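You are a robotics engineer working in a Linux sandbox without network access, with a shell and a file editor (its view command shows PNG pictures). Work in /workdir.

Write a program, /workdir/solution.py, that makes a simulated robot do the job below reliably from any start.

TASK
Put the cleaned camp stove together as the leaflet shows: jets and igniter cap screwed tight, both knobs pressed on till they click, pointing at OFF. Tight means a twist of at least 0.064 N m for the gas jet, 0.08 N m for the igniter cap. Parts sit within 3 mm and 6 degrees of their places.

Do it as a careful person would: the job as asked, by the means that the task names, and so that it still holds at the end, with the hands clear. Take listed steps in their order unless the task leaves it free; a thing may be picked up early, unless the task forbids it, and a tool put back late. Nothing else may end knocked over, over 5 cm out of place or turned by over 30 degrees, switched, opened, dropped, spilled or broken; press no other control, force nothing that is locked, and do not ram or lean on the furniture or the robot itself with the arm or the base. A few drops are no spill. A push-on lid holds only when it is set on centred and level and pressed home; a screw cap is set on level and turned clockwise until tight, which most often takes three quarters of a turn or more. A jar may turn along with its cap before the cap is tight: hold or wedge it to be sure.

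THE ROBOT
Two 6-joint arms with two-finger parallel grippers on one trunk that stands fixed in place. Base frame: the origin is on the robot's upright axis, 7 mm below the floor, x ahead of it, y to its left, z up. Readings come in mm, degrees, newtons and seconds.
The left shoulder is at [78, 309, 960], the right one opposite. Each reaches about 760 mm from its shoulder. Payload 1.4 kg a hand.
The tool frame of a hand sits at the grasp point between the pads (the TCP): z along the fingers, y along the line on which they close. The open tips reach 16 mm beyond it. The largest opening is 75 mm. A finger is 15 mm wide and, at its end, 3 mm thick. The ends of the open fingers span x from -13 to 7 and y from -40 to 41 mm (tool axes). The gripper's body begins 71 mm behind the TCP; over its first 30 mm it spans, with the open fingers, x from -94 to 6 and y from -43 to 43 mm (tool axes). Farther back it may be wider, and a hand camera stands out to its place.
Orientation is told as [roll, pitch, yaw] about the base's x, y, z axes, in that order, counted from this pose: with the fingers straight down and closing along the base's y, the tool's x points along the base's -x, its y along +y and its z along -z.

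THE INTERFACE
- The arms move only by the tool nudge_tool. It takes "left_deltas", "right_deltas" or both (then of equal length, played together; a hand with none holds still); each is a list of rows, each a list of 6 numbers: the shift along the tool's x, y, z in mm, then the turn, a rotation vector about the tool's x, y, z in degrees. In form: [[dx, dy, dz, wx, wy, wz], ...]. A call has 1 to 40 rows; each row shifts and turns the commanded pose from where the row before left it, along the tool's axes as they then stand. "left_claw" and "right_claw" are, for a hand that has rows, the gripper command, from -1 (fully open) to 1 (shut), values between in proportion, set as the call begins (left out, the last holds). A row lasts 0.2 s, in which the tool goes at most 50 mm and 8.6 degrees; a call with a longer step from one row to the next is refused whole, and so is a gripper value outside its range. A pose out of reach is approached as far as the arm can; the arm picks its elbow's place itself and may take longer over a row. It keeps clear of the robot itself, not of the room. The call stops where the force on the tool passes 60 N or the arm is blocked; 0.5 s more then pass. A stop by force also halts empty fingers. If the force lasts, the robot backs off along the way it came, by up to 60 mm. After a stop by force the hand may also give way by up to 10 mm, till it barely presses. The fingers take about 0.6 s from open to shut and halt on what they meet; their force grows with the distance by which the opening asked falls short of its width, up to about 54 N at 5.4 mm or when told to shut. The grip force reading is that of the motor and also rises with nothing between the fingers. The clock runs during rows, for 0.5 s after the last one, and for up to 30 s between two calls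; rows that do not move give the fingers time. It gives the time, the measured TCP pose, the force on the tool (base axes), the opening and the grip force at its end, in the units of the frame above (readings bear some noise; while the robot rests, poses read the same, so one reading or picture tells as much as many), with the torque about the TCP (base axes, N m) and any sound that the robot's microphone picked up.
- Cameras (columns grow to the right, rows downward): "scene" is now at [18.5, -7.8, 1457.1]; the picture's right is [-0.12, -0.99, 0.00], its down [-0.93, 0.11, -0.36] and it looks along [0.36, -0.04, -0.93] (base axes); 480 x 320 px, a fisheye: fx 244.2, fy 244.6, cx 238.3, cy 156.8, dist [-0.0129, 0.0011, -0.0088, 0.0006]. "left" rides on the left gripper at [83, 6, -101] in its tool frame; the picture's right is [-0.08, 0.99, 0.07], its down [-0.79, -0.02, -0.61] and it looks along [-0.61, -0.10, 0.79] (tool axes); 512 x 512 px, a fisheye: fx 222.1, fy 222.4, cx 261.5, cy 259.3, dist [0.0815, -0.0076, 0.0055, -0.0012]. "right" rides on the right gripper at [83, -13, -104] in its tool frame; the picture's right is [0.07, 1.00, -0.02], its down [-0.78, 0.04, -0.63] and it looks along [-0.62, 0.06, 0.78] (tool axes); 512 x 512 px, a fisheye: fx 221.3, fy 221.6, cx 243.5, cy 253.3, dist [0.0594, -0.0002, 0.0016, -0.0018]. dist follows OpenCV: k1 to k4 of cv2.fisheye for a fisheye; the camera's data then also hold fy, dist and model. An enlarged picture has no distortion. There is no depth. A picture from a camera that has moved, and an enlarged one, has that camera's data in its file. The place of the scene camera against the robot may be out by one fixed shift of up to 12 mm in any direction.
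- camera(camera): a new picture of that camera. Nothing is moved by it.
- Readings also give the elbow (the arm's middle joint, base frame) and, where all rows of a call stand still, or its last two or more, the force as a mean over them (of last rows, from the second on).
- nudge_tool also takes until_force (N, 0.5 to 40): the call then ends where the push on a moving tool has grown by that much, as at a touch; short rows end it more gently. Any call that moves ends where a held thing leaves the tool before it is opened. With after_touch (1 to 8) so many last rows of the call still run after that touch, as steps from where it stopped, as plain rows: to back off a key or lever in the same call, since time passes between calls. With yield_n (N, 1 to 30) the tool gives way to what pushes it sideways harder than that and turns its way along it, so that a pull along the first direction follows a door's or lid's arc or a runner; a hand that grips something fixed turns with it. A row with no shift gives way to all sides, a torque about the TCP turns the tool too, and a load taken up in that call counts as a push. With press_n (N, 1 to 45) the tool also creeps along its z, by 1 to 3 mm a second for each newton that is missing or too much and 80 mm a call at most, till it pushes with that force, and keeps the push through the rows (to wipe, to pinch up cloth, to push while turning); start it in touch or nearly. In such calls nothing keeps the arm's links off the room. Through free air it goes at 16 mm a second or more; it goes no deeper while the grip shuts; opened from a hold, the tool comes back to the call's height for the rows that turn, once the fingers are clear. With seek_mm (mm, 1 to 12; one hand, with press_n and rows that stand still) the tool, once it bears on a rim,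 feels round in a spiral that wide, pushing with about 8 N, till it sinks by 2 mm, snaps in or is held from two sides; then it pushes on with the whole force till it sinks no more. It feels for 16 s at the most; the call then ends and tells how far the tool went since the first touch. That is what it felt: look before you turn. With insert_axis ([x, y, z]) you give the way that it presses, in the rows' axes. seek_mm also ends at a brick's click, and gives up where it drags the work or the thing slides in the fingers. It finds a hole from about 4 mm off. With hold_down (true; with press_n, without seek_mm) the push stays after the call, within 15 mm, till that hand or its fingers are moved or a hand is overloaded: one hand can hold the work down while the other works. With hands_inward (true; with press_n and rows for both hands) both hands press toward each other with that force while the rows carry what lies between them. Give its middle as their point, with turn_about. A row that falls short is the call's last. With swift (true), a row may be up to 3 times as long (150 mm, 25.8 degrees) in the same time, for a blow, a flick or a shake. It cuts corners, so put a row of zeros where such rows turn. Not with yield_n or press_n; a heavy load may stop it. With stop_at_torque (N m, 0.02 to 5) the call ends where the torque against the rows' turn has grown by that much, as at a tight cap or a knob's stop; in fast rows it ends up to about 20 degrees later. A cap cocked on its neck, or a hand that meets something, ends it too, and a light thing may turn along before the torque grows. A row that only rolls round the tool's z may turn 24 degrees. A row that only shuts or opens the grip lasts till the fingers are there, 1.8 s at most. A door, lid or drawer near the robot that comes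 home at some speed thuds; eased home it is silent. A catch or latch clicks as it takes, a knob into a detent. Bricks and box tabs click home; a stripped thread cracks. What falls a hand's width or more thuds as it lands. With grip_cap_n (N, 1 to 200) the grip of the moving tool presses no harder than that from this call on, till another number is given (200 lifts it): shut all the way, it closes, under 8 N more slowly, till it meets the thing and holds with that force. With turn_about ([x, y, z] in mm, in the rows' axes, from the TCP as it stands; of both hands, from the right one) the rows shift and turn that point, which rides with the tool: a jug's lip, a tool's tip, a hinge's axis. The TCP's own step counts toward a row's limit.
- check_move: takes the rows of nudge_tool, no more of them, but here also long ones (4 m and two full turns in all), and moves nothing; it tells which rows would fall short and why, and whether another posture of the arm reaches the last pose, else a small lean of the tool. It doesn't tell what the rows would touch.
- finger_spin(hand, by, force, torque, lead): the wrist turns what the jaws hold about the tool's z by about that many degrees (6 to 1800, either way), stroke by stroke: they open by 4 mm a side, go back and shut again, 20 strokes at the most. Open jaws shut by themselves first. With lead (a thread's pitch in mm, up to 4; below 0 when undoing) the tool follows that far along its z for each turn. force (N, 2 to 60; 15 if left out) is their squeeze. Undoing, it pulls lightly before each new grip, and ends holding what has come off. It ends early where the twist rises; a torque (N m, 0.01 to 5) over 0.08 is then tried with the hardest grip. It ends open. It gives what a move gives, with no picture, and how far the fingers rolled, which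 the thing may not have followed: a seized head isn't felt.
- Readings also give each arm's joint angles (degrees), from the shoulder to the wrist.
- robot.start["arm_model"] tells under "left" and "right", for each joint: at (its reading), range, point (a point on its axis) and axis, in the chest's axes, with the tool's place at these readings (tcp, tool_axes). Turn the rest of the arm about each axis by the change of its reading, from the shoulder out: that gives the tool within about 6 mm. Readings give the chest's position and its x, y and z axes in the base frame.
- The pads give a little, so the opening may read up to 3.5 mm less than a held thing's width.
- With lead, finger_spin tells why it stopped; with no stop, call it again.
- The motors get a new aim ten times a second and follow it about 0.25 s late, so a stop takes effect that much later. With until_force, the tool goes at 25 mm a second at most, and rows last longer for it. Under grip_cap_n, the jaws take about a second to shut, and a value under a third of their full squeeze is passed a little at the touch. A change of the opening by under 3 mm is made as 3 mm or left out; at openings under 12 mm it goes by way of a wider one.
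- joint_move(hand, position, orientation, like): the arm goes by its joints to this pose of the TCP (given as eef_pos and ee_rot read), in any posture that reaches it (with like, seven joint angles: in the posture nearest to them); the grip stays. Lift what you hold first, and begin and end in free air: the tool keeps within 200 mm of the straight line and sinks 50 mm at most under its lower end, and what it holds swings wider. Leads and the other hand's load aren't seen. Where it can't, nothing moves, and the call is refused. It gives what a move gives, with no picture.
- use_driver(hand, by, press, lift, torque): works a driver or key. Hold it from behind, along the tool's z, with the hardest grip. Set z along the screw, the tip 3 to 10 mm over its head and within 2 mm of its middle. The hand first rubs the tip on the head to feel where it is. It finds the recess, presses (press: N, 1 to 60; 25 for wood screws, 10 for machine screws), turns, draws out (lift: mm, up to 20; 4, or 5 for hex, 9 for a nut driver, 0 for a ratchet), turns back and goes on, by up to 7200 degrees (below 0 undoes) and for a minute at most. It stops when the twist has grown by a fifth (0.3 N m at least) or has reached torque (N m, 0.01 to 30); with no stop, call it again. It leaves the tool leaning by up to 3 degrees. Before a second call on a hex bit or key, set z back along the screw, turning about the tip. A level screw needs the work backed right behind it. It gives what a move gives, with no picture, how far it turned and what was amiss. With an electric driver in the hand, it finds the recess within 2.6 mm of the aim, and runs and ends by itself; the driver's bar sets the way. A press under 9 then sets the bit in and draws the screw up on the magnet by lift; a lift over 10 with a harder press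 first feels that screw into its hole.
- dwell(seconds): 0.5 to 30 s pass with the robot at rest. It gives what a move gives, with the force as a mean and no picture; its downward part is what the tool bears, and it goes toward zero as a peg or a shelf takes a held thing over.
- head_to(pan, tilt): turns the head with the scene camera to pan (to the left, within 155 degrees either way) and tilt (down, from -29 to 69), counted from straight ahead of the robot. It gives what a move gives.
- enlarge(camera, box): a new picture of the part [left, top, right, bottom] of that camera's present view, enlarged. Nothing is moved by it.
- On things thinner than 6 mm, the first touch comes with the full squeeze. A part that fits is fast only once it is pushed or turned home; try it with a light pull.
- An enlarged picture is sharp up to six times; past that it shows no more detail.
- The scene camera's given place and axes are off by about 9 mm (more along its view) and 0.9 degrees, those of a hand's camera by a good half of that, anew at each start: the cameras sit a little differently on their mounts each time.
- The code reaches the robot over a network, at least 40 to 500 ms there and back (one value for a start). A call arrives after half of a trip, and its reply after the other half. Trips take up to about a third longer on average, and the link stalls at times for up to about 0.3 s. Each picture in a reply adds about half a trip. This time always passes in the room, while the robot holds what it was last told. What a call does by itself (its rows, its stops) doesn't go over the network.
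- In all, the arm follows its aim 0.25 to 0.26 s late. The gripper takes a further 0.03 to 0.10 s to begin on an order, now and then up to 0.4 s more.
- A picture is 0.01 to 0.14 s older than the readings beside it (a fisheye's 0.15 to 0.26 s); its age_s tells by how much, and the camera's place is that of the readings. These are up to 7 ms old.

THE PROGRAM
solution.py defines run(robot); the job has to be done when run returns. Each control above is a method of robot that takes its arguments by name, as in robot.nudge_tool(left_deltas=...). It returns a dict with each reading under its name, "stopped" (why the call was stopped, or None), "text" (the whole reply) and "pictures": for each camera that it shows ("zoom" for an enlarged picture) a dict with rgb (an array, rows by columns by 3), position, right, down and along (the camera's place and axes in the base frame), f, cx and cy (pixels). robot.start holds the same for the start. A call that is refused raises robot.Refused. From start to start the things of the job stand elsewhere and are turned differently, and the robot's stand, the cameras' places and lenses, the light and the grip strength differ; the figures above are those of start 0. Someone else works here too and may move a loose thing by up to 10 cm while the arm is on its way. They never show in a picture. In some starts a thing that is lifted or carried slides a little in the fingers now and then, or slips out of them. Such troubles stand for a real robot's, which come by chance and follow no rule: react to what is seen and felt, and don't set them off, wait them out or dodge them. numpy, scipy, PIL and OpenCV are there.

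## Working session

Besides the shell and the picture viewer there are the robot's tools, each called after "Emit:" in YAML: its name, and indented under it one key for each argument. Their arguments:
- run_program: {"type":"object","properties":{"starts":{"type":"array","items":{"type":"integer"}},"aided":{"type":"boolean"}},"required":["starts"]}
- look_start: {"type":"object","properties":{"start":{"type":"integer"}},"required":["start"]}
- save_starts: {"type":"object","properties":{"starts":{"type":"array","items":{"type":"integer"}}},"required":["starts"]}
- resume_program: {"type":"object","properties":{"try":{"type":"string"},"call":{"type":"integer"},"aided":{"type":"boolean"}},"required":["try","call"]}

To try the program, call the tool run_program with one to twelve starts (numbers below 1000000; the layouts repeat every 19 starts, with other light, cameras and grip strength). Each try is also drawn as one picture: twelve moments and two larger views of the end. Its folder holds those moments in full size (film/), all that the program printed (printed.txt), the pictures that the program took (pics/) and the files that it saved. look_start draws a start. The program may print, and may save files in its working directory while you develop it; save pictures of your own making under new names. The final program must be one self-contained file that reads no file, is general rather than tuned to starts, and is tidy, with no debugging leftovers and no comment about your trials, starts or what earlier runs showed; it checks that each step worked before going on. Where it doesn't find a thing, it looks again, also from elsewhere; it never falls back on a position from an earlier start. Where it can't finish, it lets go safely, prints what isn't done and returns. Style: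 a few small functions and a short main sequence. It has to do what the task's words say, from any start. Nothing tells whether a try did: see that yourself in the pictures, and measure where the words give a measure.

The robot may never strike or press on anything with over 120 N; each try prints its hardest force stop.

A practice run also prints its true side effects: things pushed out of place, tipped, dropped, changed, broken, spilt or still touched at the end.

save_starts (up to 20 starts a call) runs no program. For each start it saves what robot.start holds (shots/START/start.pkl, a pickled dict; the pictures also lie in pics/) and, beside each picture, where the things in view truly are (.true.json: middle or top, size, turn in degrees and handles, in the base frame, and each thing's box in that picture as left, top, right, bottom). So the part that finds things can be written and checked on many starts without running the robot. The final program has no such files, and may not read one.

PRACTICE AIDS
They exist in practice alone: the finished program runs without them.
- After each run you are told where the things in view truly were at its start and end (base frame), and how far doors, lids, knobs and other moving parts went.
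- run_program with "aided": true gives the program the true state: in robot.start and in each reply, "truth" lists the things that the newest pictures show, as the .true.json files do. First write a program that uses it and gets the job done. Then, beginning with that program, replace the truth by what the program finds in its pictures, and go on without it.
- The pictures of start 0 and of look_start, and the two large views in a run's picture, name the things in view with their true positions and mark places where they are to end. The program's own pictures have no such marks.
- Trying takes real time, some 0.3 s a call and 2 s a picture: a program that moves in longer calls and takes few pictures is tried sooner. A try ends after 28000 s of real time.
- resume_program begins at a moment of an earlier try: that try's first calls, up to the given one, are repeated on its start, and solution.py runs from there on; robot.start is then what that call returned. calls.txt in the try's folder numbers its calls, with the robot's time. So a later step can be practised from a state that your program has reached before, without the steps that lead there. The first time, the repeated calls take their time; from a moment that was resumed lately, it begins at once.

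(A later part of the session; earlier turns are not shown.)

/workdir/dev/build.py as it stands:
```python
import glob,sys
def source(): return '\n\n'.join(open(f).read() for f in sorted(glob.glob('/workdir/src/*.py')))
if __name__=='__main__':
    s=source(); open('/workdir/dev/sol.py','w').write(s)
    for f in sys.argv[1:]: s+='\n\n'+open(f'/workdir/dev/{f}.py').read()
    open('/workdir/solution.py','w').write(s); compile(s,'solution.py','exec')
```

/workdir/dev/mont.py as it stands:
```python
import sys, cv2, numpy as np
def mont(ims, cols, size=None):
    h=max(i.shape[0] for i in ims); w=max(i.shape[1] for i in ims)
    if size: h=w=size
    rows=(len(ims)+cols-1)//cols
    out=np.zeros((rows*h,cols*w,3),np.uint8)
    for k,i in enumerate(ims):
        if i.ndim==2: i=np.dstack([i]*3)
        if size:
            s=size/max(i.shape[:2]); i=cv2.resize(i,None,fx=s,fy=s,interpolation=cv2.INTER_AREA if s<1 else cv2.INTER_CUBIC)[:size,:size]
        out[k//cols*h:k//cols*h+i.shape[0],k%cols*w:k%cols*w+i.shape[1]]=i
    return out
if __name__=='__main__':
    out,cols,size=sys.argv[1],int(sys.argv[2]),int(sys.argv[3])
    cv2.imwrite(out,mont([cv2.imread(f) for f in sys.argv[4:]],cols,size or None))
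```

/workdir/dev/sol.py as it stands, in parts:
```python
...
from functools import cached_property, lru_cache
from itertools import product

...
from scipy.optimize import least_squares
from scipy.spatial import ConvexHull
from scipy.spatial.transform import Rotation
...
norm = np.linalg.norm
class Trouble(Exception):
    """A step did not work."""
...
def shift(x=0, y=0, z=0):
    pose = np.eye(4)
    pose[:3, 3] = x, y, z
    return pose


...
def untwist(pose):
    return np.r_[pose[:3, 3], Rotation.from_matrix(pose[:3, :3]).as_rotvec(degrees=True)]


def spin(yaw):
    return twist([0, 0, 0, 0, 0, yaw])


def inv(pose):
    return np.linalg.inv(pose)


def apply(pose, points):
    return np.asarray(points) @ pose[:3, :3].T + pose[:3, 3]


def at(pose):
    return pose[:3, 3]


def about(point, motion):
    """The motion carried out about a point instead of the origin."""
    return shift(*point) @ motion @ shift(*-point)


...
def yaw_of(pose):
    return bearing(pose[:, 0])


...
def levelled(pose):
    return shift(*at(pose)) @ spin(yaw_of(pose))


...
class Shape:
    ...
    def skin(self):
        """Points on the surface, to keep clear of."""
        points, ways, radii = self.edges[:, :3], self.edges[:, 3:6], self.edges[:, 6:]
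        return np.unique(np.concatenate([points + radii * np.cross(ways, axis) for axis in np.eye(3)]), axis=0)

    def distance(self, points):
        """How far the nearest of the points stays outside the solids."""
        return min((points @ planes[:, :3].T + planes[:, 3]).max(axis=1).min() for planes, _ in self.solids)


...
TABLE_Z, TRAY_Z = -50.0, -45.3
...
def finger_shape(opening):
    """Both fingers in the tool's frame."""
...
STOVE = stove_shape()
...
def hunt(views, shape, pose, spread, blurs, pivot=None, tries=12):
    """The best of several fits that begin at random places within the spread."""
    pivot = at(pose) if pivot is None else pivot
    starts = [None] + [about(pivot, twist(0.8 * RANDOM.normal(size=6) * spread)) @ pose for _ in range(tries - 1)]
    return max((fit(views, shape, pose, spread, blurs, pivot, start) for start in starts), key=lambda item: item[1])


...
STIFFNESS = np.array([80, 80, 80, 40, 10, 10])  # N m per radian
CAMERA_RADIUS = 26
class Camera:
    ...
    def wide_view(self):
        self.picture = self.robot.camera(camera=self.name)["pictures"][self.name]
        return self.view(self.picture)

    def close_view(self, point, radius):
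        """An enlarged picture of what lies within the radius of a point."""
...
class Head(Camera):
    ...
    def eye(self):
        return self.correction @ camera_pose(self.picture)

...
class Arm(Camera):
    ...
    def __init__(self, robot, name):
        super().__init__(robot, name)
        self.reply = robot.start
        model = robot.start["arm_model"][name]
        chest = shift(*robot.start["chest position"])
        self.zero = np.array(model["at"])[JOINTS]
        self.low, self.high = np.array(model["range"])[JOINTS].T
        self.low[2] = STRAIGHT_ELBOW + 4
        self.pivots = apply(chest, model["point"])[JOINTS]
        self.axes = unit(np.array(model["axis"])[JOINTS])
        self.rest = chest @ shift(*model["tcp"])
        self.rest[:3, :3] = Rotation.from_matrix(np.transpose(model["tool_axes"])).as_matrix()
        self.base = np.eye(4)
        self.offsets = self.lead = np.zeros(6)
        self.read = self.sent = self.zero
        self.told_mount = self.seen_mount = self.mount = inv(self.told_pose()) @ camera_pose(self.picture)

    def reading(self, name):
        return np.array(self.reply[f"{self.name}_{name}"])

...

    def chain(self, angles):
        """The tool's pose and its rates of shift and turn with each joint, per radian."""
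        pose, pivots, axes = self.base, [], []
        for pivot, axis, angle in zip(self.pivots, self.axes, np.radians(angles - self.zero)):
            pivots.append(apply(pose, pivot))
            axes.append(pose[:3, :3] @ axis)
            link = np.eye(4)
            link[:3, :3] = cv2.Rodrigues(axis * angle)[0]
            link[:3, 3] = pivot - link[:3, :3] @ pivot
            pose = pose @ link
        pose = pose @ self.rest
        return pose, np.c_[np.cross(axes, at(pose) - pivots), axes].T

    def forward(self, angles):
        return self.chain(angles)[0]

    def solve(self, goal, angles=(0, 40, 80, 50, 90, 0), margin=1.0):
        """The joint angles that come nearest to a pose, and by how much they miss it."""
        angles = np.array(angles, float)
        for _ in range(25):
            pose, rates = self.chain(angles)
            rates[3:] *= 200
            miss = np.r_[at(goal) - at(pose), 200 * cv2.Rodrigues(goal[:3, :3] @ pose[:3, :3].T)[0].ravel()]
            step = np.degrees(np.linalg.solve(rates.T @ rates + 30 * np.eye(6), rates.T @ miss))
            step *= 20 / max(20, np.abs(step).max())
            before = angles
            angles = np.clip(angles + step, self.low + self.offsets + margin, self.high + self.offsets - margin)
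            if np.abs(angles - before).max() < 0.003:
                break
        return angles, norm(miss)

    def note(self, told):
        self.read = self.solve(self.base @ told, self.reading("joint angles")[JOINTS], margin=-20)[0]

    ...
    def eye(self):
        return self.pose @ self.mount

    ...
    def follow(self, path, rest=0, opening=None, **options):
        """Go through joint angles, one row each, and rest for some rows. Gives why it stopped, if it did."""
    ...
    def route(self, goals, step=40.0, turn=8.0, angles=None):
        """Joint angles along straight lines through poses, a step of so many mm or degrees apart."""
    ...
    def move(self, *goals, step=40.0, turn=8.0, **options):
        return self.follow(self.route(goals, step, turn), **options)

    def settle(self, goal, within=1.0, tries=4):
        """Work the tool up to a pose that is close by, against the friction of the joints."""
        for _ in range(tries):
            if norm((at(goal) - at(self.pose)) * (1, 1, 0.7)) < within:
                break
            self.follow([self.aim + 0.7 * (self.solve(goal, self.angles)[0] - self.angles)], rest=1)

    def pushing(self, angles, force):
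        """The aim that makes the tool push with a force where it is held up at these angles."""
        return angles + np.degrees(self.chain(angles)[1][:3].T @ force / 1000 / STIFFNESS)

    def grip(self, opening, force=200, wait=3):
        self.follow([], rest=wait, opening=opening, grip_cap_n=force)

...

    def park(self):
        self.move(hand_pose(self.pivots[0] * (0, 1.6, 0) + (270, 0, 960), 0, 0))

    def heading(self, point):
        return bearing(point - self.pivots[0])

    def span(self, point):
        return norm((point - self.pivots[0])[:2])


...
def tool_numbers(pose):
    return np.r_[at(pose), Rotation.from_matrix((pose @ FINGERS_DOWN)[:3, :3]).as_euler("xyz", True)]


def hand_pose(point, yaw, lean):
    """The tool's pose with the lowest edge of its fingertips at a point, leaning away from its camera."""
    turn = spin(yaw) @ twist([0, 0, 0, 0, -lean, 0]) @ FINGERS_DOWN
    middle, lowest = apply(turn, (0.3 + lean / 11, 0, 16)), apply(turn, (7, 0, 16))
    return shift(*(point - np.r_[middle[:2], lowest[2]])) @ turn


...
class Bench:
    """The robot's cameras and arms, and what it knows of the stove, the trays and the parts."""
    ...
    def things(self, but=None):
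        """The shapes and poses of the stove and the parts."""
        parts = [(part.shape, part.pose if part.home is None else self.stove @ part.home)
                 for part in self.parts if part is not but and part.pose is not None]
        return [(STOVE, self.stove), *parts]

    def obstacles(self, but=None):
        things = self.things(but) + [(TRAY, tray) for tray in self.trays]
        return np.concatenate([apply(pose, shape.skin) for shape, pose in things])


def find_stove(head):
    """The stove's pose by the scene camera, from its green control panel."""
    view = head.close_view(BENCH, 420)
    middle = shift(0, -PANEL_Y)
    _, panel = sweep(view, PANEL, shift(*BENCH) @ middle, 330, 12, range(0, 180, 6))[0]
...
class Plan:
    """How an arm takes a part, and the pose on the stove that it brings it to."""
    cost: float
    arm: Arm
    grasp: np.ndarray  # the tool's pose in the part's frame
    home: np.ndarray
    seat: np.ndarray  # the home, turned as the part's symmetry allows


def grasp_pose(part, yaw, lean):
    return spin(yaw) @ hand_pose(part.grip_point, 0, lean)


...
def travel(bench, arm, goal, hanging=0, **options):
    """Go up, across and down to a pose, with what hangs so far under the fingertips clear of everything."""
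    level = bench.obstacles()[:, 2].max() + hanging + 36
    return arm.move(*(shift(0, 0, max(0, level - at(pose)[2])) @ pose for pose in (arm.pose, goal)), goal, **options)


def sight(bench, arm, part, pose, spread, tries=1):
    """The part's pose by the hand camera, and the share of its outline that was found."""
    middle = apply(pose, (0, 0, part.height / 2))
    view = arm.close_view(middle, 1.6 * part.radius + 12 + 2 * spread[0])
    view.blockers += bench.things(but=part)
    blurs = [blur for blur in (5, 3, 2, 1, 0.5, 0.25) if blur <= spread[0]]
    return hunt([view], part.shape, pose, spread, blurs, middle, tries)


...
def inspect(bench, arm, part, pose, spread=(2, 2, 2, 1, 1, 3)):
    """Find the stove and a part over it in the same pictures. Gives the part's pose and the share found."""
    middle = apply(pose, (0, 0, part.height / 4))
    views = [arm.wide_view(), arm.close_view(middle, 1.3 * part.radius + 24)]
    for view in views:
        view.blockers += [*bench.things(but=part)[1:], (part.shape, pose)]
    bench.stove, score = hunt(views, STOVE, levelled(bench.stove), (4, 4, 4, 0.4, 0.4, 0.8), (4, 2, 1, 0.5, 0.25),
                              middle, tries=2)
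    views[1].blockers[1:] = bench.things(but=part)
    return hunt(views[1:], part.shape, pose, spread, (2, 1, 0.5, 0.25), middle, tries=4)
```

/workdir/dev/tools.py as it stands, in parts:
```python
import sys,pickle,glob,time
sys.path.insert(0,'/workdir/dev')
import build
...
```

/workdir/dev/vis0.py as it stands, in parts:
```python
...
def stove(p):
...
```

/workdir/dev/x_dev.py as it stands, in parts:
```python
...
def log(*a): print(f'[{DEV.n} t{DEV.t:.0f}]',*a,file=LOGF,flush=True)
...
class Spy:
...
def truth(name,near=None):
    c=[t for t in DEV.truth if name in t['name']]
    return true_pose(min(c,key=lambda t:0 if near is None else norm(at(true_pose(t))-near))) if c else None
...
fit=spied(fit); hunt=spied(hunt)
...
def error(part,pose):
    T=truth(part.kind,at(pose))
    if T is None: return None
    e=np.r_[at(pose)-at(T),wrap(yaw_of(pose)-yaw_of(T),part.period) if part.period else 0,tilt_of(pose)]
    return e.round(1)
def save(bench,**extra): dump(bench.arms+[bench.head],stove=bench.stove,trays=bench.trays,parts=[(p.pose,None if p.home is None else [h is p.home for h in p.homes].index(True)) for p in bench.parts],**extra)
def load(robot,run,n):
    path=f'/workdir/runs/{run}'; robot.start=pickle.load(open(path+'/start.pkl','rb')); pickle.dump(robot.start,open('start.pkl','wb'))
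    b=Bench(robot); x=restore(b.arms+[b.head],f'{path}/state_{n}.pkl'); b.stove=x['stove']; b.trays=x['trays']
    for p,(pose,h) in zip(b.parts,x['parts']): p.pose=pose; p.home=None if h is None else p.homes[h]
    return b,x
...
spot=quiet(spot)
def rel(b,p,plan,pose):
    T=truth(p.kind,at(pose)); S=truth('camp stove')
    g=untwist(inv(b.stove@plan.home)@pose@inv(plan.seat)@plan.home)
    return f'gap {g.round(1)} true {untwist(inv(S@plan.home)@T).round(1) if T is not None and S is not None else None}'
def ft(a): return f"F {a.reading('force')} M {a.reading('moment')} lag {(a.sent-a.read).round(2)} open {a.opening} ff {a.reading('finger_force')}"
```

```bash
cd /workdir && cat > dev/x_c.py <<'E'
def tau(a): return a.chain(a.angles)[1].T@np.r_[a.reading('force')/1000,a.reading('moment')]
def run(robot):
    robot=Spy(robot); b,x=load(robot,'018_start11',161)
    p=b.parts[1]; a=b.arms[1]; plan=Plan(0,a,x['plan'][0],p.homes[1],x['plan'][1])
    S=b.stove; h=a.heading(at(S@plan.home))-yaw_of(S); z=0
    for F,st in((8,0),(15,0),(22,0),(22,.04),(30,0),(30,.08),(40,0),(200,.15),(200,0)):
        arc=[S@shift(0,0,z+1)@plan.home@grasp_pose(p,h+y,20) for y in np.arange(24,-25,-6.)]
        a.follow([a.angles]*2+a.route(arc[::-1],turn=8.4,angles=a.angles),opening=21)
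        a.grip(0,F,wait=4); o=[]
        path=a.route(arc[1:],turn=8.4)
        if st: r=a.follow(a.route(arc[1:],turn=2.1),stop_at_torque=st); log('stop',st,r,tool_numbers(a.pose)[5]-tool_numbers(arc[0])[5])
        else:
            for q in path: a.follow([q],rest=2); o.append((tau(a)[5],(a.sent-a.read)[5],a.opening,a.reading('finger_force')))
            log(F,'\n',np.array(o).T)
        a.close_view(at(S@plan.home),30); log(rel(b,p,plan,S@plan.seat))
    a.follow([a.angles],rest=1,opening=21); a.move(shift(0,0,50)@a.pose)
    o=[]
    for q in a.route([shift(0,0,50)@P for P in arc[::-1]+arc],turn=8.4): a.follow([q],rest=2); o.append((tau(a)[5],(a.sent-a.read)[5]))
    log(np.array(o).T)
E
python3 dev/build.py x_dev x_c
```

```text
(no output)
```

Emit:
resume_program:
  try: "018_start11"
  call: 161
  aided: true

```text
start 11: the program ran to its end; ended at 475 s after 101 calls; force stops 0; side effects: none; picture: runs/019_start11/film.png
truly, at the start (base frame, mm): camp stove middle [513.0, 18.0, 781.0], turned -85.0 degrees; small burner head middle [515.0, 295.0, 759.0], turned 147.0 degrees; small flame ring middle [429.0, 293.0, 759.0], turned -103.0 degrees; small burner cap middle [409.0, 410.0, 756.0], turned 125.0 degrees; pan support middle [638.0, 349.0, 775.0], turned 90.0 degrees; large burner head middle [534.0, -304.0, 759.0], turned -47.0 degrees; large flame ring middle [426.0, -277.0, 759.0], turned 55.0 degrees; large burner cap middle [471.0, -355.0, 756.0], turned 176.0 degrees; pan support middle [658.0, -258.0, 775.0], turned 105.0 degrees; gas knob middle [450.0, 228.0, 762.0], turned -17.0 degrees; gas jet middle [496.0, -216.0, 756.0], turned 102.0 degrees; gas knob middle [440.0, -196.0, 762.0], turned -177.0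 degrees; igniter cap middle [484.0, 408.0, 758.0], turned 4.0 degrees; beige parts tray middle [551.0, 334.0, 750.0], turned -84.0 degrees; beige parts tray middle [568.0, -287.0, 750.0], turned -84.0 degrees
truly, at the end (base frame, mm): camp stove middle [513.0, 18.0, 781.0], turned -85.0 degrees; small burner head middle [515.0, 295.0, 759.0], turned 147.0 degrees; small flame ring middle [429.0, 293.0, 759.0], turned -103.0 degrees; small burner cap middle [409.0, 410.0, 756.0], turned 125.0 degrees; pan support middle [638.0, 349.0, 775.0], turned 90.0 degrees; large burner head middle [534.0, -304.0, 759.0], turned -47.0 degrees; large flame ring middle [426.0, -277.0, 759.0], turned 55.0 degrees; large burner cap middle [471.0, -355.0, 756.0], turned 176.0 degrees; pan support middle [658.0, -258.0, 775.0], turned 105.0 degrees; gas knob middle [450.0, 228.0, 762.0], turned -17.0 degrees; gas jet middle [539.0, -62.0, 805.0], turned 132.0 degrees; gas knob middle [440.0, -196.0, 762.0], turned -177.0 degrees; igniter cap middle [484.0, 408.0, 758.0], turned 4.0 degrees; beige parts tray middle [568.0, -287.0, 750.0], turned -84.0 degrees; camp stove leaflet middle [781.0, 49.0, 1030.0], turned -84.0 degrees; beige parts tray middle [551.0, 334.0, 750.0], turned -84.0 degrees
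```

```bash
cd /workdir; dev/L
```

```text
[171 t333] 8 
 [[-0.1  -0.03 -0.1  -0.13 -0.1  -0.18 -0.13 -0.11]
 [ 0.2   0.38  0.26  0.41  0.41  0.44  0.38  0.13]
 [13.4  13.4  13.4  13.4  13.4  13.4  13.4  13.4 ]
 [ 6.4   6.2   6.    5.7   6.4   6.5   5.7   5.8 ]]
[172 t333] gap [-0. -0.  0. -0.  0. -0.] true [  -0.    -1.1   -0.2   -0.    -0.  -132. ]
[182 t351] 15 
 [[-0.01 -0.11 -0.02 -0.06 -0.15 -0.21 -0.22 -0.14]
 [ 0.27  0.6   0.52  0.55  0.57  0.68  0.55  0.26]
 [13.4  13.2  12.9  12.9  13.2  13.4  13.4  13.4 ]
 [13.4  12.2  11.9  12.1  12.7  12.8  13.3  12.6 ]]
[183 t351] gap [-0. -0.  0. -0.  0. -0.] true [  -0.    -1.1   -0.2   -0.    -0.  -132. ]
[193 t368] 22 
 [[-0.11 -0.1  -0.14 -0.11 -0.03 -0.15 -0.12 -0.11]
 [ 0.26  0.64  0.57  0.77  0.44  0.53  0.45  0.35]
 [13.2  12.9  12.9  12.9  12.9  12.9  13.2  13.2 ]
 [21.2  21.5  21.2  20.2  21.5  21.1  21.9  21.6 ]]
[194 t368] gap [-0. -0.  0. -0.  0. -0.] true [  -0.    -1.1   -0.2   -0.    -0.  -134. ]
[197 t375]   TEXT nudge_tool stopped in row 3 (right hand): the torque grew by the amount asked; the commanded pose is now the measured one
[198 t376] stop 0.04 stopped in row 3 (right hand): the torque grew by the amount asked; the commanded pose is now the measured one -1.5529954456758475
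[199 t376] gap [-0. -0.  0. -0.  0. -0.] true [  -0.    -1.1   -0.2   -0.    -0.  -134. ]
[209 t394] 30 
 [[-0.09 -0.08 -0.11 -0.05 -0.16 -0.12 -0.23 -0.21]
 [ 0.36  0.59  0.95  0.98  0.8   0.71  1.06  1.25]
 [12.9  12.9  12.9  12.9  12.9  12.9  12.9  12.9 ]
 [29.6  28.7  28.4  29.1  28.1  28.4  28.8  29.5 ]]
[210 t394] gap [-0. -0.  0. -0.  0. -0.] true [  -0.    -1.1   -0.2   -0.    -0.  -143. ]
[213 t401]   TEXT nudge_tool stopped in row 3 (right hand): the torque grew by the amount asked; the commanded pose is now the measured one
[214 t402] stop 0.08 stopped in row 3 (right hand): the torque grew by the amount asked; the commanded pose is now the measured one -1.5529171604840997
[215 t402] gap [-0. -0.  0. -0.  0. -0.] true [  -0.    -1.1   -0.2   -0.    -0.  -143. ]
[225 t420] 40 
 [[-0.1  -0.15 -0.1  -0.17 -0.14 -0.13 -0.08 -0.25]
 [ 0.86  0.81  0.87  1.12  1.14  0.94  0.77  1.02]
 [12.6  12.6  12.6  12.6  12.6  12.6  12.6  12.6 ]
 [32.8  32.   31.6  32.5  31.2  32.1  32.1  32.4 ]]
[226 t420] gap [-0. -0.  0. -0.  0. -0.] true [  -0.    -1.1   -0.2   -0.    -0.  -143. ]
[229 t427]   TEXT nudge_tool stopped in row 2 (right hand): the torque grew by the amount asked; the commanded pose is now the measured one
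[230 t428] stop 0.15 stopped in row 2 (right hand): the torque grew by the amount asked; the commanded pose is now the measured one -0.25683031759606223
[231 t428] gap [-0. -0.  0. -0.  0. -0.] true [  -0.    -1.1   -0.2   -0.    -0.  -143. ]
[241 t446] 200 
 [[-0.25 -0.14 -0.11 -0.09 -0.16 -0.22 -0.28 -0.29]
 [ 1.49  1.18  0.92  0.96  1.18  1.53  1.41  1.38]
 [12.9  12.9  12.6  12.6  12.6  12.6  12.6  12.9 ]
 [49.7  50.   49.7  50.   50.1  50.8  50.4  50.1 ]]
[242 t446] gap [-0. -0.  0. -0.  0. -0.] true [  -0.    -1.1   -0.2   -0.    -0.  -143. ]
[262 t475] [[-0.01  0.09  0.12  0.11  0.03  0.09  0.03  0.07  0.07  0.12  0.01 -0.06 -0.05  0.04  0.   -0.03 -0.1  -0.14]
 [ 0.17 -0.53 -0.2  -0.2  -0.56 -0.22 -0.36 -0.4  -0.15 -0.15  0.32  0.46  0.35  0.5   0.51  0.28  0.67  0.14]]
```

```bash
cd /workdir
cat > dev/sub.py <<'E'
def sub(f,a,b):
    s=open(f).read(); assert s.count(a)>=1,(f,a); open(f,'w').write(s.replace(a,b,1))
def cut(f,a,z,b):
    s=open(f).read(); i=s.index(a); j=s.index(z,i+1) if z else len(s); open(f,'w').write(s[:i]+b+s[j:])
A,B,C,D,E,F,G=[f'/workdir/src/{n}.py' for n in('a_geometry','b_shapes','c_vision','d_arm','e_survey','f_handle','g_job')]
E
PYTHONPATH=dev python3 - <<'E'
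from sub import *
cut(D,'    def chain(self','    def note(','''    def chain(self, angles):
        """The tool's pose and its rates of shift and turn with each joint, per radian. Takes stacks too."""
        turns = np.radians(angles - self.zero)[..., None, None]
        links = np.eye(4) + np.sin(turns) * self.screws + (1 - np.cos(turns)) * (self.screws @ self.screws)
        frames = np.stack(list(accumulate(np.moveaxis(links, -3, 0), np.matmul)), axis=-3)
        pose, frames = self.base @ frames[..., -1, :, :] @ self.rest, (self.base @ frames)[..., :3, :]
        axes = np.einsum("...jab,jb->...ja", frames[..., :3], self.axes)
        pivots = np.einsum("...jab,jb->...ja", frames[..., :3], self.pivots) + frames[..., 3]
        return pose, np.concatenate([np.cross(axes, at(pose)[..., None, :] - pivots), axes], -1).swapaxes(-1, -2)

    def forward(self, angles):
        return self.chain(angles)[0]

    def solve(self, goal, angles=(0, 40, 80, 50, 90, 0), margin=1.0):
        """The joint angles that come nearest to a pose, and by how much they miss it. Takes stacks too."""
        angles = np.zeros(goal.shape[:-2] + (6,)) + angles
        for _ in range(25):
            pose, rates = self.chain(angles)
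            rates[..., 3:, :] *= 200
            turn = Rotation.from_matrix((goal @ inv(pose))[..., :3, :3]).as_rotvec()
            miss, back = np.concatenate([at(goal) - at(pose), 200 * turn], -1), rates.swapaxes(-1, -2)
            step = np.degrees(np.linalg.solve(back @ rates + 30 * np.eye(6), back @ miss[..., None])[..., 0])
            step *= 20 / np.abs(step).max(axis=-1, keepdims=True, initial=20)
            before = angles
            angles = np.clip(angles + step, self.low + self.offsets + margin, self.high + self.offsets - margin)
            if np.abs(angles - before).max() < 0.003:
                break
        return angles, norm(miss, axis=-1)

''')
sub(D,'''        self.rest = chest''','''        self.screws = np.zeros((6, 4, 4))
        self.screws[:, :3, :3] = np.cross(np.eye(3), self.axes[:, None])
        self.screws[:, :3, 3] = np.cross(self.pivots, self.axes)
        self.rest = chest''')
sub(A,'import product','import accumulate, product')
sub(A,'return pose[:3, 3]\n','return pose[..., :3, 3]\n')
sub(A,'import ConvexHull','import ConvexHull, KDTree')
cut(D,'    def settle(','    def pushing','')
cut(D,'    def pushing','    def park','''    def pressing(self, angles, force):
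        """The aim that makes the tool press down with a force where it is held up at these angles."""
        return angles - np.degrees(self.chain(angles)[1][..., 2, :] * force / 1000 / STIFFNESS)

    def glide(self, angles, rows, **options):
        return self.follow(np.linspace(self.aim, angles, rows + 1)[1:], **options)

    def clearance(self, pose, openings, points):
        """How near the fingers or the camera would come to any of the points."""
        local = apply(inv(pose), points)
        beside = np.r_[local[(local[:, 2] < 36) & (np.abs(local[:, :2] + (30, 0)) < 85).all(axis=1)], [(0, 0, 50)]]
        return min(norm(local - at(self.mount), axis=1).min() - CAMERA_RADIUS,
                   *(finger_shape(round(opening)).distance(beside) for opening in openings))

''')
sub(E,'''        return np.concatenate([apply(pose, shape.skin) for shape, pose in things])
''','''        return np.concatenate([apply(pose, shape.skin) for shape, pose in things])

    def fence(self):
        """Points along the trays' outer sides, beyond which other things may stand."""
        posts = np.array(list(product(range(-200, 201, 20), [150], range(0, 141, 20))))
        return np.concatenate([apply(tray, posts * (1, side, 1)) for tray, side in zip(self.trays, (1, -1))])
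''')
E
cat > src/f_handle.py <<'E'
# ---------------------------------------------------------------- planning

LEANS = np.arange(0, 45, 5)


@dataclass
class Plan:
    cost: float
    grasp: np.ndarray  # the tool's pose in the part's frame
    turn: np.ndarray  # about the upright, at the goal, as the part's symmetry allows


def strain(arm, poses, openings, points):
    """How awkward each pose of the tool is; infinite where it is out of reach or meets one of the points."""
    angles, miss = arm.solve(poses, margin=3)
    slack = np.minimum(angles - arm.offsets - arm.low, arm.high + arm.offsets - angles)
    costs = np.where(miss < 0.5, 4 * np.exp(-slack / (6, 6, 18, 6, 6, 6)).sum(axis=1) + (angles[:, 5] / 70) ** 2, np.inf)
    points = points[norm(points - at(poses[0]), axis=1) < 190]
    for i in np.flatnonzero(miss < 0.5):
        room = arm.clearance(poses[i], openings, points)
        costs[i] += 12 * np.exp(-room / 2.5) if room > 0 else np.inf
    return costs


def grasps(part):
    """The ways to hold a part: the tool's pose in the part's frame for each lean and yaw."""
    yaws = range(0, 360, 90 if part.period == 90 else 10)
    return np.array([spin(yaw) for yaw in yaws]) @ np.array([[hand_pose(part.grip_point, 0, lean)] for lean in LEANS])


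def grasp_costs(bench, arm, part, pose, play):
    """The strain of each way to hold the part at a pose, with the fingers opening by so much play."""
    points = np.r_[bench.obstacles(but=part), bench.fence()]
    if part.kind == "burner head":
        ear = part.shape.skin[norm(part.shape.skin[:, :2], axis=1) > part.radius + 1]
        points = np.r_[points, apply(pose, ear)]
    costs = strain(arm, (pose @ grasps(part)).reshape(-1, 4, 4), (part.grip_width, part.grip_width + play), points)
    return costs.reshape(len(LEANS), -1) + LEANS[:, None] / 25


def best_plan(part, taking, putting):
    """The grasp that is easiest at both ends of a transfer."""
    costs = taking[:, :, None] + putting[:, None]
    if part.period == 360:
        costs[:, np.eye(costs.shape[1]) == 0] = np.inf
    lean, take, put = np.unravel_index(costs.argmin(), costs.shape)
    return Plan(costs.min(), grasps(part)[lean, take], spin(360 * (put - take) / costs.shape[1]))


def free_spot(bench, arm, part, yaw):
    """A roomy place on the arm's tray for the part to stand at this yaw."""
    floor = bench.trays[bench.arms.index(arm)] @ shift(0, 0, TRAY_Z - TABLE_Z)
    spots = apply(floor, list(product(range(-150, 151, 10), range(-100, 101, 10), [0])))
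    outline = spots[:, None] + apply(spin(yaw), part.shape.skin[::3])
    room = KDTree(bench.obstacles(but=part)[:, :2]).query(outline[..., :2], distance_upper_bound=20)[0].min(axis=1)
    spans = np.array([arm.span(spot) for spot in spots])
    return shift(*spots[(np.minimum(room, 20) - np.abs(spans - 400) / 20).argmax()]) @ spin(yaw)


def plan_stopover(bench, arm, part, putting):
    """The strain, the plan and the place for setting a part down again, turned so that it can go on."""
    taking, choices = grasp_costs(bench, arm, part, part.pose, 14), []
    for yaw in range(0, 360, 30):
        spot = free_spot(bench, arm, part, yaw)
        there = grasp_costs(bench, arm, part, spot, 14)
        first = best_plan(part, taking, there)
        choices.append((np.hypot(first.cost, best_plan(part, there, putting).cost), first, spot))
    return min(choices, key=lambda choice: choice[0])


# ---------------------------------------------------------------- handling

def travel(bench, arm, goal, hanging=0, **options):
    """Go up, across and down to a pose, with what hangs so far under the fingertips clear of everything."""
    level = bench.obstacles()[:, 2].max() + hanging + 36
    return arm.move(*(shift(0, 0, max(0, level - at(pose)[2])) @ pose for pose in (arm.pose, goal)), goal, **options)


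def sight(bench, arm, part, pose, spread, tries=1):
    """The part's pose by the hand camera, and the share of its outline that was found."""
    middle = apply(pose, (0, 0, part.height / 2))
    view = arm.close_view(middle, 1.6 * part.radius + 12 + 2 * spread[0])
    view.blockers += bench.things(but=part)
    blurs = [blur for blur in (5, 3, 2, 1, 0.5, 0.25) if blur <= spread[0]]
    return hunt([view], part.shape, pose, spread, blurs, middle, tries)


def inspect(bench, arm, part, pose, spread=(2, 2, 2, 1, 1, 3)):
    """Find the stove and a part over it in the same pictures. Gives the part's pose and the share found."""
    middle = apply(pose, (0, 0, part.height / 4))
    views = [arm.wide_view(), arm.close_view(middle, 1.3 * part.radius + 24)]
    for view in views:
        view.blockers += [*bench.things(but=part)[1:], (part.shape, pose)]
    bench.stove, score = fit(views, STOVE, levelled(bench.stove), (4, 4, 4, 0.4, 0.4, 0.8), (4, 2, 1, 0.5, 0.25), middle)
    views[1].blockers[1:] = bench.things(but=part)
    return hunt(views[1:], part.shape, pose, spread, (2, 1, 0.5, 0.25), middle, tries=3)


def pick(bench, arm, part, grasp):
    """Take the part and lift it. Gives its pose in the tool's frame."""
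    above = part.height - part.grip_height
    travel(bench, arm, shift(0, 0, above + 20) @ part.pose @ grasp, opening=75, rest=1)
    part.pose, score = sight(bench, arm, part, part.pose, (7, 7, 5, 0.2, 0.2, 5), tries=6)
    log("seen", part.kind, round(score, 2), error(part, part.pose))
    arm.move(shift(0, 0, above + 5) @ part.pose @ grasp, step=8, opening=part.grip_width + 14, rest=1)
    aim = part.pose @ grasp
    for _ in range(4):
        arm.move(shift(0, 0, 5) @ aim, aim, step=5, rest=1)
        part.pose, score = sight(bench, arm, part, levelled(part.pose), (3, 3, 2, 0.2, 0.2, 3), tries=2)
        miss = at(part.pose @ grasp) - at(arm.pose)
        log("seen", part.kind, round(score, 2), error(part, part.pose), "to go", miss)
        if norm(miss) < 2.5:
            break
        aim = shift(*0.8 * miss) @ aim
    arm.follow([], rest=3, opening=0)
    log("gripped", arm.opening, arm.reading("finger_force"))
    held = inv(arm.pose) @ part.pose
    arm.move(shift(0, 0, 20) @ arm.pose, step=10, rest=1)
    pose, score = sight(bench, arm, part, arm.pose @ held, (2, 2, 2, 1, 1, 3), tries=3)
    log("held", round(score, 2), error(part, pose), "vs plan", untwist(grasp @ inv(arm.pose) @ pose))
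    return inv(arm.pose) @ pose


def lower(arm, goal, force, height=3):
    """Go down to where the held part comes to rest, and press it there."""
    path = arm.route([shift(0, 0, height) @ goal, goal], step=4)
    arm.follow([*path, *np.linspace(path[-1], arm.pressing(path[-1], force), 4)[1:]], rest=1)


def let_go(arm, part):
    arm.glide(arm.angles, 2)
    arm.follow([], rest=1, opening=part.grip_width + 9)
    arm.move(shift(0, 0, part.height - part.grip_height + 12) @ arm.pose, step=8, rest=1)


def seat(bench, arm, part, held, target):
    """Bring the held part down to a pose on the stove."""
    travel(bench, arm, bench.stove @ shift(0, 0, part.entry + 9) @ target @ inv(held), part.grip_height, rest=1)
    bias = np.zeros(3)
    pose, score = inspect(bench, arm, part, arm.pose @ held)
    log("hover", round(score, 2), rel(bench, part, target, pose))
    for _ in range(6):
        goal = bench.stove @ target @ inv(pose) @ arm.pose
        lower(arm, shift(*bias) @ goal, 3, part.entry + 4)
        pose, score = inspect(bench, arm, part, arm.pose @ inv(goal) @ bench.stove @ target)
        miss = at(bench.stove @ target) - at(pose)
        log("lowered", round(score, 2), rel(bench, part, target, pose), ft(arm))
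        if miss[2] > -1.5:
            return pose
        bias += miss * (0.6, 0.6, 0)
        arm.glide(arm.angles, 2)
    raise Trouble("does not go in")


def screw(bench, arm, part, pose, force):
    """Turn the part clockwise in strokes about the upright until the fingers slip round it."""
    grasp = inv(levelled(pose)) @ arm.pose
    lean = -tool_numbers(arm.pose)[4]
    point = at(pose) + (0, 0, part.grip_height)
    yaws = arm.heading(point) + np.arange(96, -97, -8)
    poses = np.array([hand_pose(point, yaw, lean) for yaw in yaws])
    log(strain(arm, poses, (part.grip_width + 6,), bench.obstacles(but=part)))
E
cat > dev/x_b.py <<'E'
def run(robot):
    robot=Spy(robot); b,x=load(robot,'016_start11',42)
    for i in(2,4,6,8,10,11):
        p=b.parts[i]; a=min(b.arms,key=lambda arm: arm.span(at(p.pose)))
        home=min(p.homes,key=lambda h:a.span(at(b.stove@h)))
        putting=grasp_costs(b,a,p,b.stove@home,9); plan=best_plan(p,grasp_costs(b,a,p,p.pose,14),putting)
        if plan.cost>8:
            c,first,sp=plan_stopover(b,a,p,putting); log('STOPOVER',plan.cost,c,first.cost,untwist(sp))
            held=pick(b,a,p,first.grasp); goal=sp@inv(held); travel(b,a,shift(0,0,10)@goal,p.grip_height); lower(a,goal,2); p.pose=levelled(a.pose@held); let_go(a,p)
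            plan=best_plan(p,grasp_costs(b,a,p,p.pose,14),putting)
        log('PLAN',p.kind,round(plan.cost,1),tool_numbers(p.pose@plan.grasp),tool_numbers(b.stove@home@plan.turn@plan.grasp))
        held=pick(b,a,p,plan.grasp); target=home@plan.turn
        if i<10: pose=seat(b,a,p,held,target)
        else:
            pose=seat(b,a,p,held,shift(0,0,6)@target); held=inv(a.pose)@pose; save(b,held=held,target=target)
            for F in(6,10)+((15,20,25) if i==11 else ()):
                a.glide(a.pressing(a.angles,F),4,rest=1); pose,sc=inspect(b,a,p,a.pose@held); held=inv(a.pose)@pose; log('push',F,round(sc,2),rel(b,p,target,pose),ft(a))
        if i==10:
            pt=at(b.stove@home)+(0,0,8); lean=-tool_numbers(a.pose)[4]; h=a.heading(pt)
            arc=[hand_pose(pt,h+y,lean) for y in np.arange(64,-65,-8.)]
            a.follow(a.pressing(np.array(a.route([about(pt,spin(-y))@a.pose for y in range(0,41,8)],turn=8.4,angles=a.angles)),3))
            for F in(15,)*7+(30,200):
                a.follow([a.angles]*2+a.route(arc[::-1] if F>0 else arc,turn=8.4,angles=a.angles),opening=33)
                a.follow([a.aim]*4+list(a.pressing(np.array(a.route(arc[1:],turn=8.4)),2)),opening=0,grip_cap_n=F,rest=1)
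                a.close_view(pt,30); log('turn',F,rel(b,p,target,pose),ft(a))
        let_go(a,p); pose,sc=inspect(b,a,p,b.stove@target); log('left',round(sc,2),rel(b,p,target,pose)); p.home=home
        save(b)
E
python3 - <<'E'
import sys; sys.path.insert(0,'/workdir/dev')
from sub import *
cut('/workdir/dev/x_dev.py','def rel(','def ft(','''def rel(b,p,target,pose):
    T=truth(p.kind,at(pose)); S=truth('camp stove'); home=shift(*at(target))
    g=untwist(inv(b.stove@home)@pose@inv(target)@home)
    return f'gap {g.round(1)} true {untwist(inv(S@home)@T).round(1)[[0,1,2,5]] if T is not None and S is not None else None}'
''')
E
cd dev; cat > t_plan.py <<'E'
from tools import *
import cProfile
def load(run,n):
    class R: start=pickle.load(open(f'../runs/{run}/start.pkl','rb'))
    b=Bench(R); d,x=pickle.load(open(f'../runs/{run}/state_{n}.pkl','rb'))
    for o,v in zip(b.arms+[b.head],d): vars(o).update(v)
    b.stove=x['stove']; b.trays=x['trays']
    for p,(pose,h) in zip(b.parts,x['parts']): p.pose=pose; p.home=None if h is None else p.homes[h]
    return b,x
if __name__=='__main__':
  for run in('016_start11','016_start7','016_start3'):
    b,x=load(run,42)
    for p in b.parts[2:4]:
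        a=min(b.arms,key=lambda arm: arm.span(at(p.pose))); t=time.time()
        putting=grasp_costs(b,a,p,b.stove@p.homes[0],9); plan=best_plan(p,grasp_costs(b,a,p,p.pose,14),putting); t1=time.time()
        c,first,sp=plan_stopover(b,a,p,putting); print(plan.cost,putting.min(),c,first.cost,untwist(sp),untwist(p.pose),t1-t,time.time()-t1)
E
python3 t_plan.py; cd ..; python3 dev/build.py x_dev x_b
```

```text
10.67549872233158 5.477806435109126 7.207062359085362 2.488835166276692 [469.85 353.79 747.69  -0.    -0.   -90.  ] [522.98 296.78 747.61   0.     0.   147.48] 0.36153149604797363 2.7761805057525635
5.389182327385845 3.8890339791246014 5.3273426674134186 1.2281618805742502 [ 507.73 -281.32  747.7     0.      0.    -60.  ] [ 532.22 -304.34  747.54    0.      0.    -46.93] 0.24808931350708008 2.8782126903533936
8.486427074576984 5.634571663226855 6.904178826053786 2.317006490266083 [462.48 452.36 747.7    0.     0.   -30.  ] [477.77 429.91 747.61   0.     0.    64.55] 0.33688974380493164 2.8290226459503174
inf 4.6082383295884695 8.681842457058584 4.8588336652799375 [ 525.47 -251.14  747.69   -0.     -0.   -120.  ] [ 555.67 -205.52  747.56    0.      0.    162.58] 0.20010733604431152 2.401629686355591
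inf 6.29703507354597 8.929557989401129 4.292312662522264 [509.81 277.75 752.7    0.     0.   -60.  ] [555.21 260.55 752.58   0.     0.    75.6 ] 0.219252347946167 2.8635613918304443
5.955067002810415 4.2105884320659674 5.980683623244413 0.8188105530558054 [ 490.54 -349.92  752.69   -0.     -0.    -90.  ] [ 507.05 -333.84  752.56    0.      0.    -64.4 ] 0.22291827201843262 2.6820428371429443
```

Emit:
resume_program:
  try: "016_start11"
  call: 42
  aided: true

```text
start 11: the program crashed; ended at 303 s after 152 calls; force stops 0; side effects: stove igniter is still touched; picture: runs/020_start11/film.png
truly, at the start (base frame, mm): camp stove middle [513.0, 18.0, 781.0], turned -85.0 degrees; small burner head middle [515.0, 295.0, 759.0], turned 147.0 degrees; small flame ring middle [429.0, 293.0, 759.0], turned -103.0 degrees; small burner cap middle [409.0, 410.0, 756.0], turned 125.0 degrees; pan support middle [638.0, 349.0, 775.0], turned 90.0 degrees; large burner head middle [534.0, -304.0, 759.0], turned -47.0 degrees; large flame ring middle [426.0, -277.0, 759.0], turned 55.0 degrees; large burner cap middle [471.0, -355.0, 756.0], turned 176.0 degrees; pan support middle [658.0, -258.0, 775.0], turned 105.0 degrees; gas knob middle [450.0, 228.0, 762.0], turned -17.0 degrees; gas jet middle [496.0, -216.0, 756.0], turned 102.0 degrees; gas knob middle [440.0, -196.0, 762.0], turned -177.0 degrees; igniter cap middle [484.0, 408.0, 758.0], turned 4.0 degrees; beige parts tray middle [551.0, 334.0, 750.0], turned -84.0 degrees; beige parts tray middle [568.0, -287.0, 750.0], turned -84.0 degrees
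truly, at the end (base frame, mm): camp stove middle [513.0, 18.0, 781.0], turned -85.0 degrees; small burner head middle [528.0, 97.0, 804.0], turned -85.0 degrees; small flame ring middle [523.0, 101.0, 818.0], turned -59.0 degrees; small burner cap middle [522.0, 102.0, 831.0], turned 164.0 degrees; pan support middle [638.0, 349.0, 775.0], turned 90.0 degrees; large burner head middle [534.0, -304.0, 759.0], turned -47.0 degrees; large flame ring middle [426.0, -277.0, 759.0], turned 55.0 degrees; large burner cap middle [471.0, -355.0, 756.0], turned 176.0 degrees; pan support middle [524.0, -63.0, 820.0], turned 95.0 degrees; gas jet middle [521.0, 221.0, 756.0], turned 74.0 degrees; gas knob middle [450.0, 228.0, 762.0], turned -17.0 degrees; gas jet middle [496.0, -216.0, 756.0], turned 102.0 degrees; gas knob middle [440.0, -196.0, 762.0], turned -177.0 degrees; igniter cap middle [430.0, 92.0, 872.0], turned -22.0 degrees; beige parts tray middle [568.0, -287.0, 750.0], turned -84.0 degrees; beige parts tray middle [551.0, 334.0, 750.0], turned -84.0 degrees
Traceback (most recent call last):
  File "solution.py", line 1114, in run
    pose=seat(b,a,p,held,shift(0,0,6)@target); held=inv(a.pose)@pose; save(b,held=held,target=target)
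  File "solution.py", line 1007, in seat
    raise Trouble("does not go in")
<run_path>.Trouble: does not go in
```

```bash
cd /workdir; dev/L
```

```text
[42 t0] STOPOVER 10.67549872233158 7.207062359085362 2.488835166276692 [469.85 353.79 747.69  -0.    -0.   -90.  ]
[44 t85] seen burner head 0.67 [2.5 2.9 0.8 0.2 0.1]
[47 t90] seen burner head 0.65 [2.  4.1 1.3 0.4 0.1] to go [-1.06  0.44 -1.6 ]
[48 t92] gripped 45.4 50.0
[50 t94] held 0.62 [1.6 4.6 3.1 0.8 0.5] vs plan [ 0.83 -0.27 -0.38 -0.67  0.02  0.56]
[55 t106] PLAN burner head 6.8 [468.14 355.11 772.36  -0.   -15.   -20.23] [523.33 102.09 816.27  -0.   -15.   -15.  ]
[57 t111] seen burner head 0.68 [ 1.2  2.8 -0.1 -1.1  0.1]
[60 t116] seen burner head 0.61 [ 1.2  2.5  0.7 -1.   0.1] to go [ 0.24  0.83 -0.53]
[61 t118] gripped 45.4 50.1
[63 t120] held 0.6 [1.4 1.4 2.  0.  0.6] vs plan [-0.31 -0.11 -0.41  0.08  0.45  0.82]
[66 t123] hover 0.63 gap [ 1.6 -3.5 18.6 -0.7  0.1 -0.7] true [ 1.7 -6.7 20.   0. ]
[69 t128] lowered 0.67 gap [ 1.   1.4 -1.1  0.2  0.3 -0.6] true [ 1.  -1.6  0.  -1. ] F [-1.2  0.5  3.3] M [ 0.02 -0.01  0.01] lag [ 0.07  1.72  0.12  1.39 -0.05  0.16] open 45.1 ff 49.3
[74 t133] left 0.61 gap [ 0.7  0.9 -1.2 -0.3  0.2 -1. ] true [ 1.  -1.6  0.  -1. ]
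[74 t133] STATE 74
[74 t133] STOPOVER 11.80594362924585 11.848514322722085 0.31659495386525427 [456.53 291.96 747.69   0.     0.    60.  ]
[76 t141] seen flame ring 0.69 [ 0.   2.3 -0.2  0.   0.1]
[79 t145] seen flame ring 0.72 [ 0.3  3.9 -0.2  0.   0.1] to go [-0.08  0.24 -1.7 ]
[80 t148] gripped 45.1 49.8
[82 t149] held 0.72 [0.3 4.4 0.6 0.  0.8] vs plan [ 0.41  0.17 -1.18  0.1   0.19  0.02]
[87 t160] PLAN flame ring 11.9 [453.38 291.43 770.56   0.   -15.    -9.94] [523.11 102.14 833.12   0.2  -15.46 -15.18]
[89 t164] seen flame ring 0.71 [ 1.8  1.1 -0.9  0.   0. ]
[92 t168] seen flame ring 0.67 [ 1.4  1.2 -0.2  0.   0.1] to go [ 0.49 -0.26 -0.68]
[93 t171] gripped 45.1 50.2
[95 t172] held 0.69 [1.9 3.7 0.9 0.  0.8] vs plan [ 0.43 -0.56 -0.52  0.24 -0.48 -0.04]
[98 t176] hover 0.7 gap [ 1.1 -3.2 15.6  1.3 -1.  -0.3] true [ 0.9 -5.9 15.3 26. ]
[101 t180] lowered 0.69 gap [ 0.7 -3.2  5.1 -0.  -0.1 -0. ] true [ 0.9 -5.9  6.3 26. ] F [-0.8  0.6  6.5] M [ 0.05  0.13 -0.02] lag [-0.01  2.68 -0.17 -0.    0.42  0.18] open 44.8 ff 48.2
[105 t185] lowered 0.7 gap [ 0.9  0.1 -0.7  0.  -0.3 -0.3] true [ 0.2 -2.8  0.3 26. ] F [ 0.8 -1.4  4.7] M [-0.02  0.02  0.  ] lag [-0.09  2.09 -0.49  1.02  0.01 -0.05] open 44.8 ff 48.1
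[110 t191] left 0.68 gap [ 0.4 -0.4 -1.7 -0.5  0.2 -0.1] true [ 0.2 -2.8 -0.7 26. ]
[110 t191] STATE 110
[110 t191] PLAN burner cap 7.9 [410.49 411.92 767.65   0.   -10.   -63.72] [525.02 104.46 845.33   0.17 -10.34 -24.88]
[112 t196] seen burner cap 0.7 [0.4 2.4 2.  0.  0. ]
[115 t201] seen burner cap 0.7 [-0.6  4.2  2.4  0.   0.1] to go [-0.56  0.63  0.05]
[116 t203] gripped 45.4 50.2
[118 t204] held 0.72 [-0.8  3.8  3.5  0.   0.2] vs plan [ 0.08  0.76  0.15  0.14 -0.46  0.1 ]
[121 t209] hover 0.7 gap [-1.9 -1.4 16.6  0.4 -0.4 -0.3] true [  -1.9   -3.6   17.3 -111. ]
[124 t213] lowered 0.67 gap [-1.  -1.9 -0.8  0.1 -0.1 -0.1] true [  -0.9   -3.7   -0.7 -111. ] F [-4.2  2.9  2.6] M [-0.07  0.05 -0.02] lag [ 0.23  2.32 -0.94  0.62  0.46  0.3 ] open 45.4 ff 49.7
[129 t219] left 0.7 gap [-1.  -1.9 -0.9  0.1 -0.1 -0.1] true [  -0.9   -3.7   -0.7 -111. ]
[129 t219] STATE 129
[129 t219] PLAN pan support 2.6 [ 607.6  -273.03  802.14    0.    -25.     15.27] [486.4  -66.66 849.25   0.01 -25.28   4.93]
[131 t224] seen pan support 0.73 [1.4 1.5 0.2 0.7 0.3]
[134 t229] seen pan support 0.71 [1.  1.2 0.3 0.6 0.5] to go [-0.92 -1.15 -1.6 ]
[135 t231] gripped 5.9 50.1
[137 t233] held 0.7 [1.  1.1 4.1 0.6 1.7] vs plan [-1.46 -0.05 -1.53 -0.19 -0.01 -0.04]
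[140 t237] hover 0.57 gap [ -2.9 -13.7   9.4  -4.5   0.8   1.3] true [  -2.1  -12.9    0.  -179. ]
[143 t241] lowered 0.69 gap [ -0.9 -14.5   3.4  -2.5  -0.9   0. ] true [  -1.3  -15.     0.  -180. ] F [-7.1 -2.8  8.9] M [ 0.08 -0.38  0.02] lag [-0.33  2.6   0.93 -2.91  0.09  0.11] open 5.9 ff 49.6
[147 t248] lowered 0.56 gap [ -0.8 -16.2  -3.3  -3.7   0.1   0.2] true [  -0.3  -16.1    0.  -180. ] F [-2.2  0.5  9.5] M [ 0.09  0.19 -0.1 ] lag [-0.45  2.28  0.47 -4.15  0.91 -1.18] open 5.9 ff 50.1
[152 t254] left 0.36 gap [ 1.3 -3.4 -1.6 -1.   1.1 -2.3] true [  -0.3  -16.1    0.  -180. ]
[152 t254] STATE 152
[152 t254] PLAN igniter cap 3.7 [486.5  408.18 769.68   0.     0.   -13.7 ] [426.22  11.95 814.9    0.02  -0.38 -45.  ]
[154 t259] seen igniter cap 0.59 [0.8 3.3 2.2 0.  0. ]
[157 t263] seen igniter cap 0.61 [0.5 4.6 2.2 0.  0. ] to go [-0.84  0.55 -1.16]
[158 t266] gripped 24.6 50.4
[160 t267] held 0.65 [-0.3  4.5  3.1  0.   0.3] vs plan [-0.57  0.49 -0.55  0.38  0.06  0.22]
[161 t271]   TEXT nudge_tool left hand out of reach, approached as far as the arm can: row 12 (row 12: the arm would meet the other arm; short by 8.0 mm and 1.0 degrees)
[164 t272] hover 0.67 gap [-77.5  15.   64.7  -0.   -0.5   6.3] true [-78.7  12.6  66.   64. ]
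[165 t274]   TEXT nudge_tool left hand out of reach, approached as far as the arm can: row 1 (row 1: the arm would meet the other arm; short by 8.0 mm and 0.0 degrees)
[168 t276] lowered 0.67 gap [-78.1  13.6  63.4  -0.1  -0.4   6.4] true [-78.7  12.6  65.   64. ] F [ 0.4 -0.9 -0.9] M [-0.02 -0.03  0.  ] lag [ 0.02 -0.04 -0.2   0.25  0.03  0.1 ] open 24.6 ff 49.8
[170 t279]   TEXT nudge_tool left hand out of reach, approached as far as the arm can: row 1 (row 1: the arm would meet the other arm; short by 5.0 mm and 0.0 degrees)
[173 t280] lowered 0.67 gap [-78.   13.7  62.6  -0.1  -0.5   6.3] true [-78.7  12.6  64.   64. ] F [-0.7  0.2  0.2] M [-0.05  0.   -0.02] lag [ 0.06 -0.    0.05 -0.08  0.03  0.06] open 24.6 ff 49.9
[175 t284]   TEXT nudge_tool left hand out of reach, approached as far as the arm can: row 1 (row 1: the arm would meet the other arm; short by 6.0 mm and 0.0 degrees)
[178 t285] lowered 0.68 gap [-78.4  13.   63.4  -0.2  -0.4   6.2] true [-78.8  11.6  64.   64. ] F [0.5 0.3 0.7] M [-0.04 -0.02  0.  ] lag [-0.04  0.15 -0.2   0.14 -0.02  0.05] open 24.6 ff 49.8
[180 t289]   TEXT nudge_tool left hand out of reach, approached as far as the arm can: row 1 (row 1: the arm would meet the other arm; short by 10.0 mm and 2.0 degrees)
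[183 t290] lowered 0.67 gap [-79.1  12.7  61.7  -0.3  -0.3   6.3] true [-79.8  11.7  63.   63. ] F [-1.4  0.5  0.2] M [-0.02 -0.02 -0.04] lag [ 0.07  0.04 -0.37  0.04 -0.02  0.03] open 24.6 ff 50.1
[185 t294]   TEXT nudge_tool left hand out of reach, approached as far as the arm can: row 1 (row 1: the arm would meet the other arm; short by 5.0 mm and 1.0 degrees)
[188 t295] lowered 0.67 gap [-79.7  11.9  61.8  -0.6  -0.1   6.2] true [-79.9  10.7  63.   63. ] F [-2.6  0.  -0.5] M [-0.03  0.03  0.01] lag [ 0.07  0.05 -0.02 -0.05  0.09  0.06] open 24.6 ff 50.0
[190 t299]   TEXT nudge_tool left hand out of reach, approached as far as the arm can: row 1 (row 1: the arm would meet the other arm; short by 8.0 mm and 1.0 degrees)
[193 t300] lowered 0.67 gap [-80.6  10.6  61.7  -0.9   0.1   6.1] true [-81.    9.8  63.   63. ] F [-0.4  1.1 -0.7] M [0.04 0.03 0.02] lag [ 0.04 -0.02  0.05 -0.05 -0.03  0.08] open 24.6 ff 49.6
  File "<frozen runpy>", line 88, in _run_code
  File "solution.py", line 1114, in run
    pose=seat(b,a,p,held,shift(0,0,6)@target); held=inv(a.pose)@pose; save(b,held=held,target=target)
  File "solution.py", line 1007, in seat
    raise Trouble("does not go in")
<run_path>.Trouble: does not go in
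```

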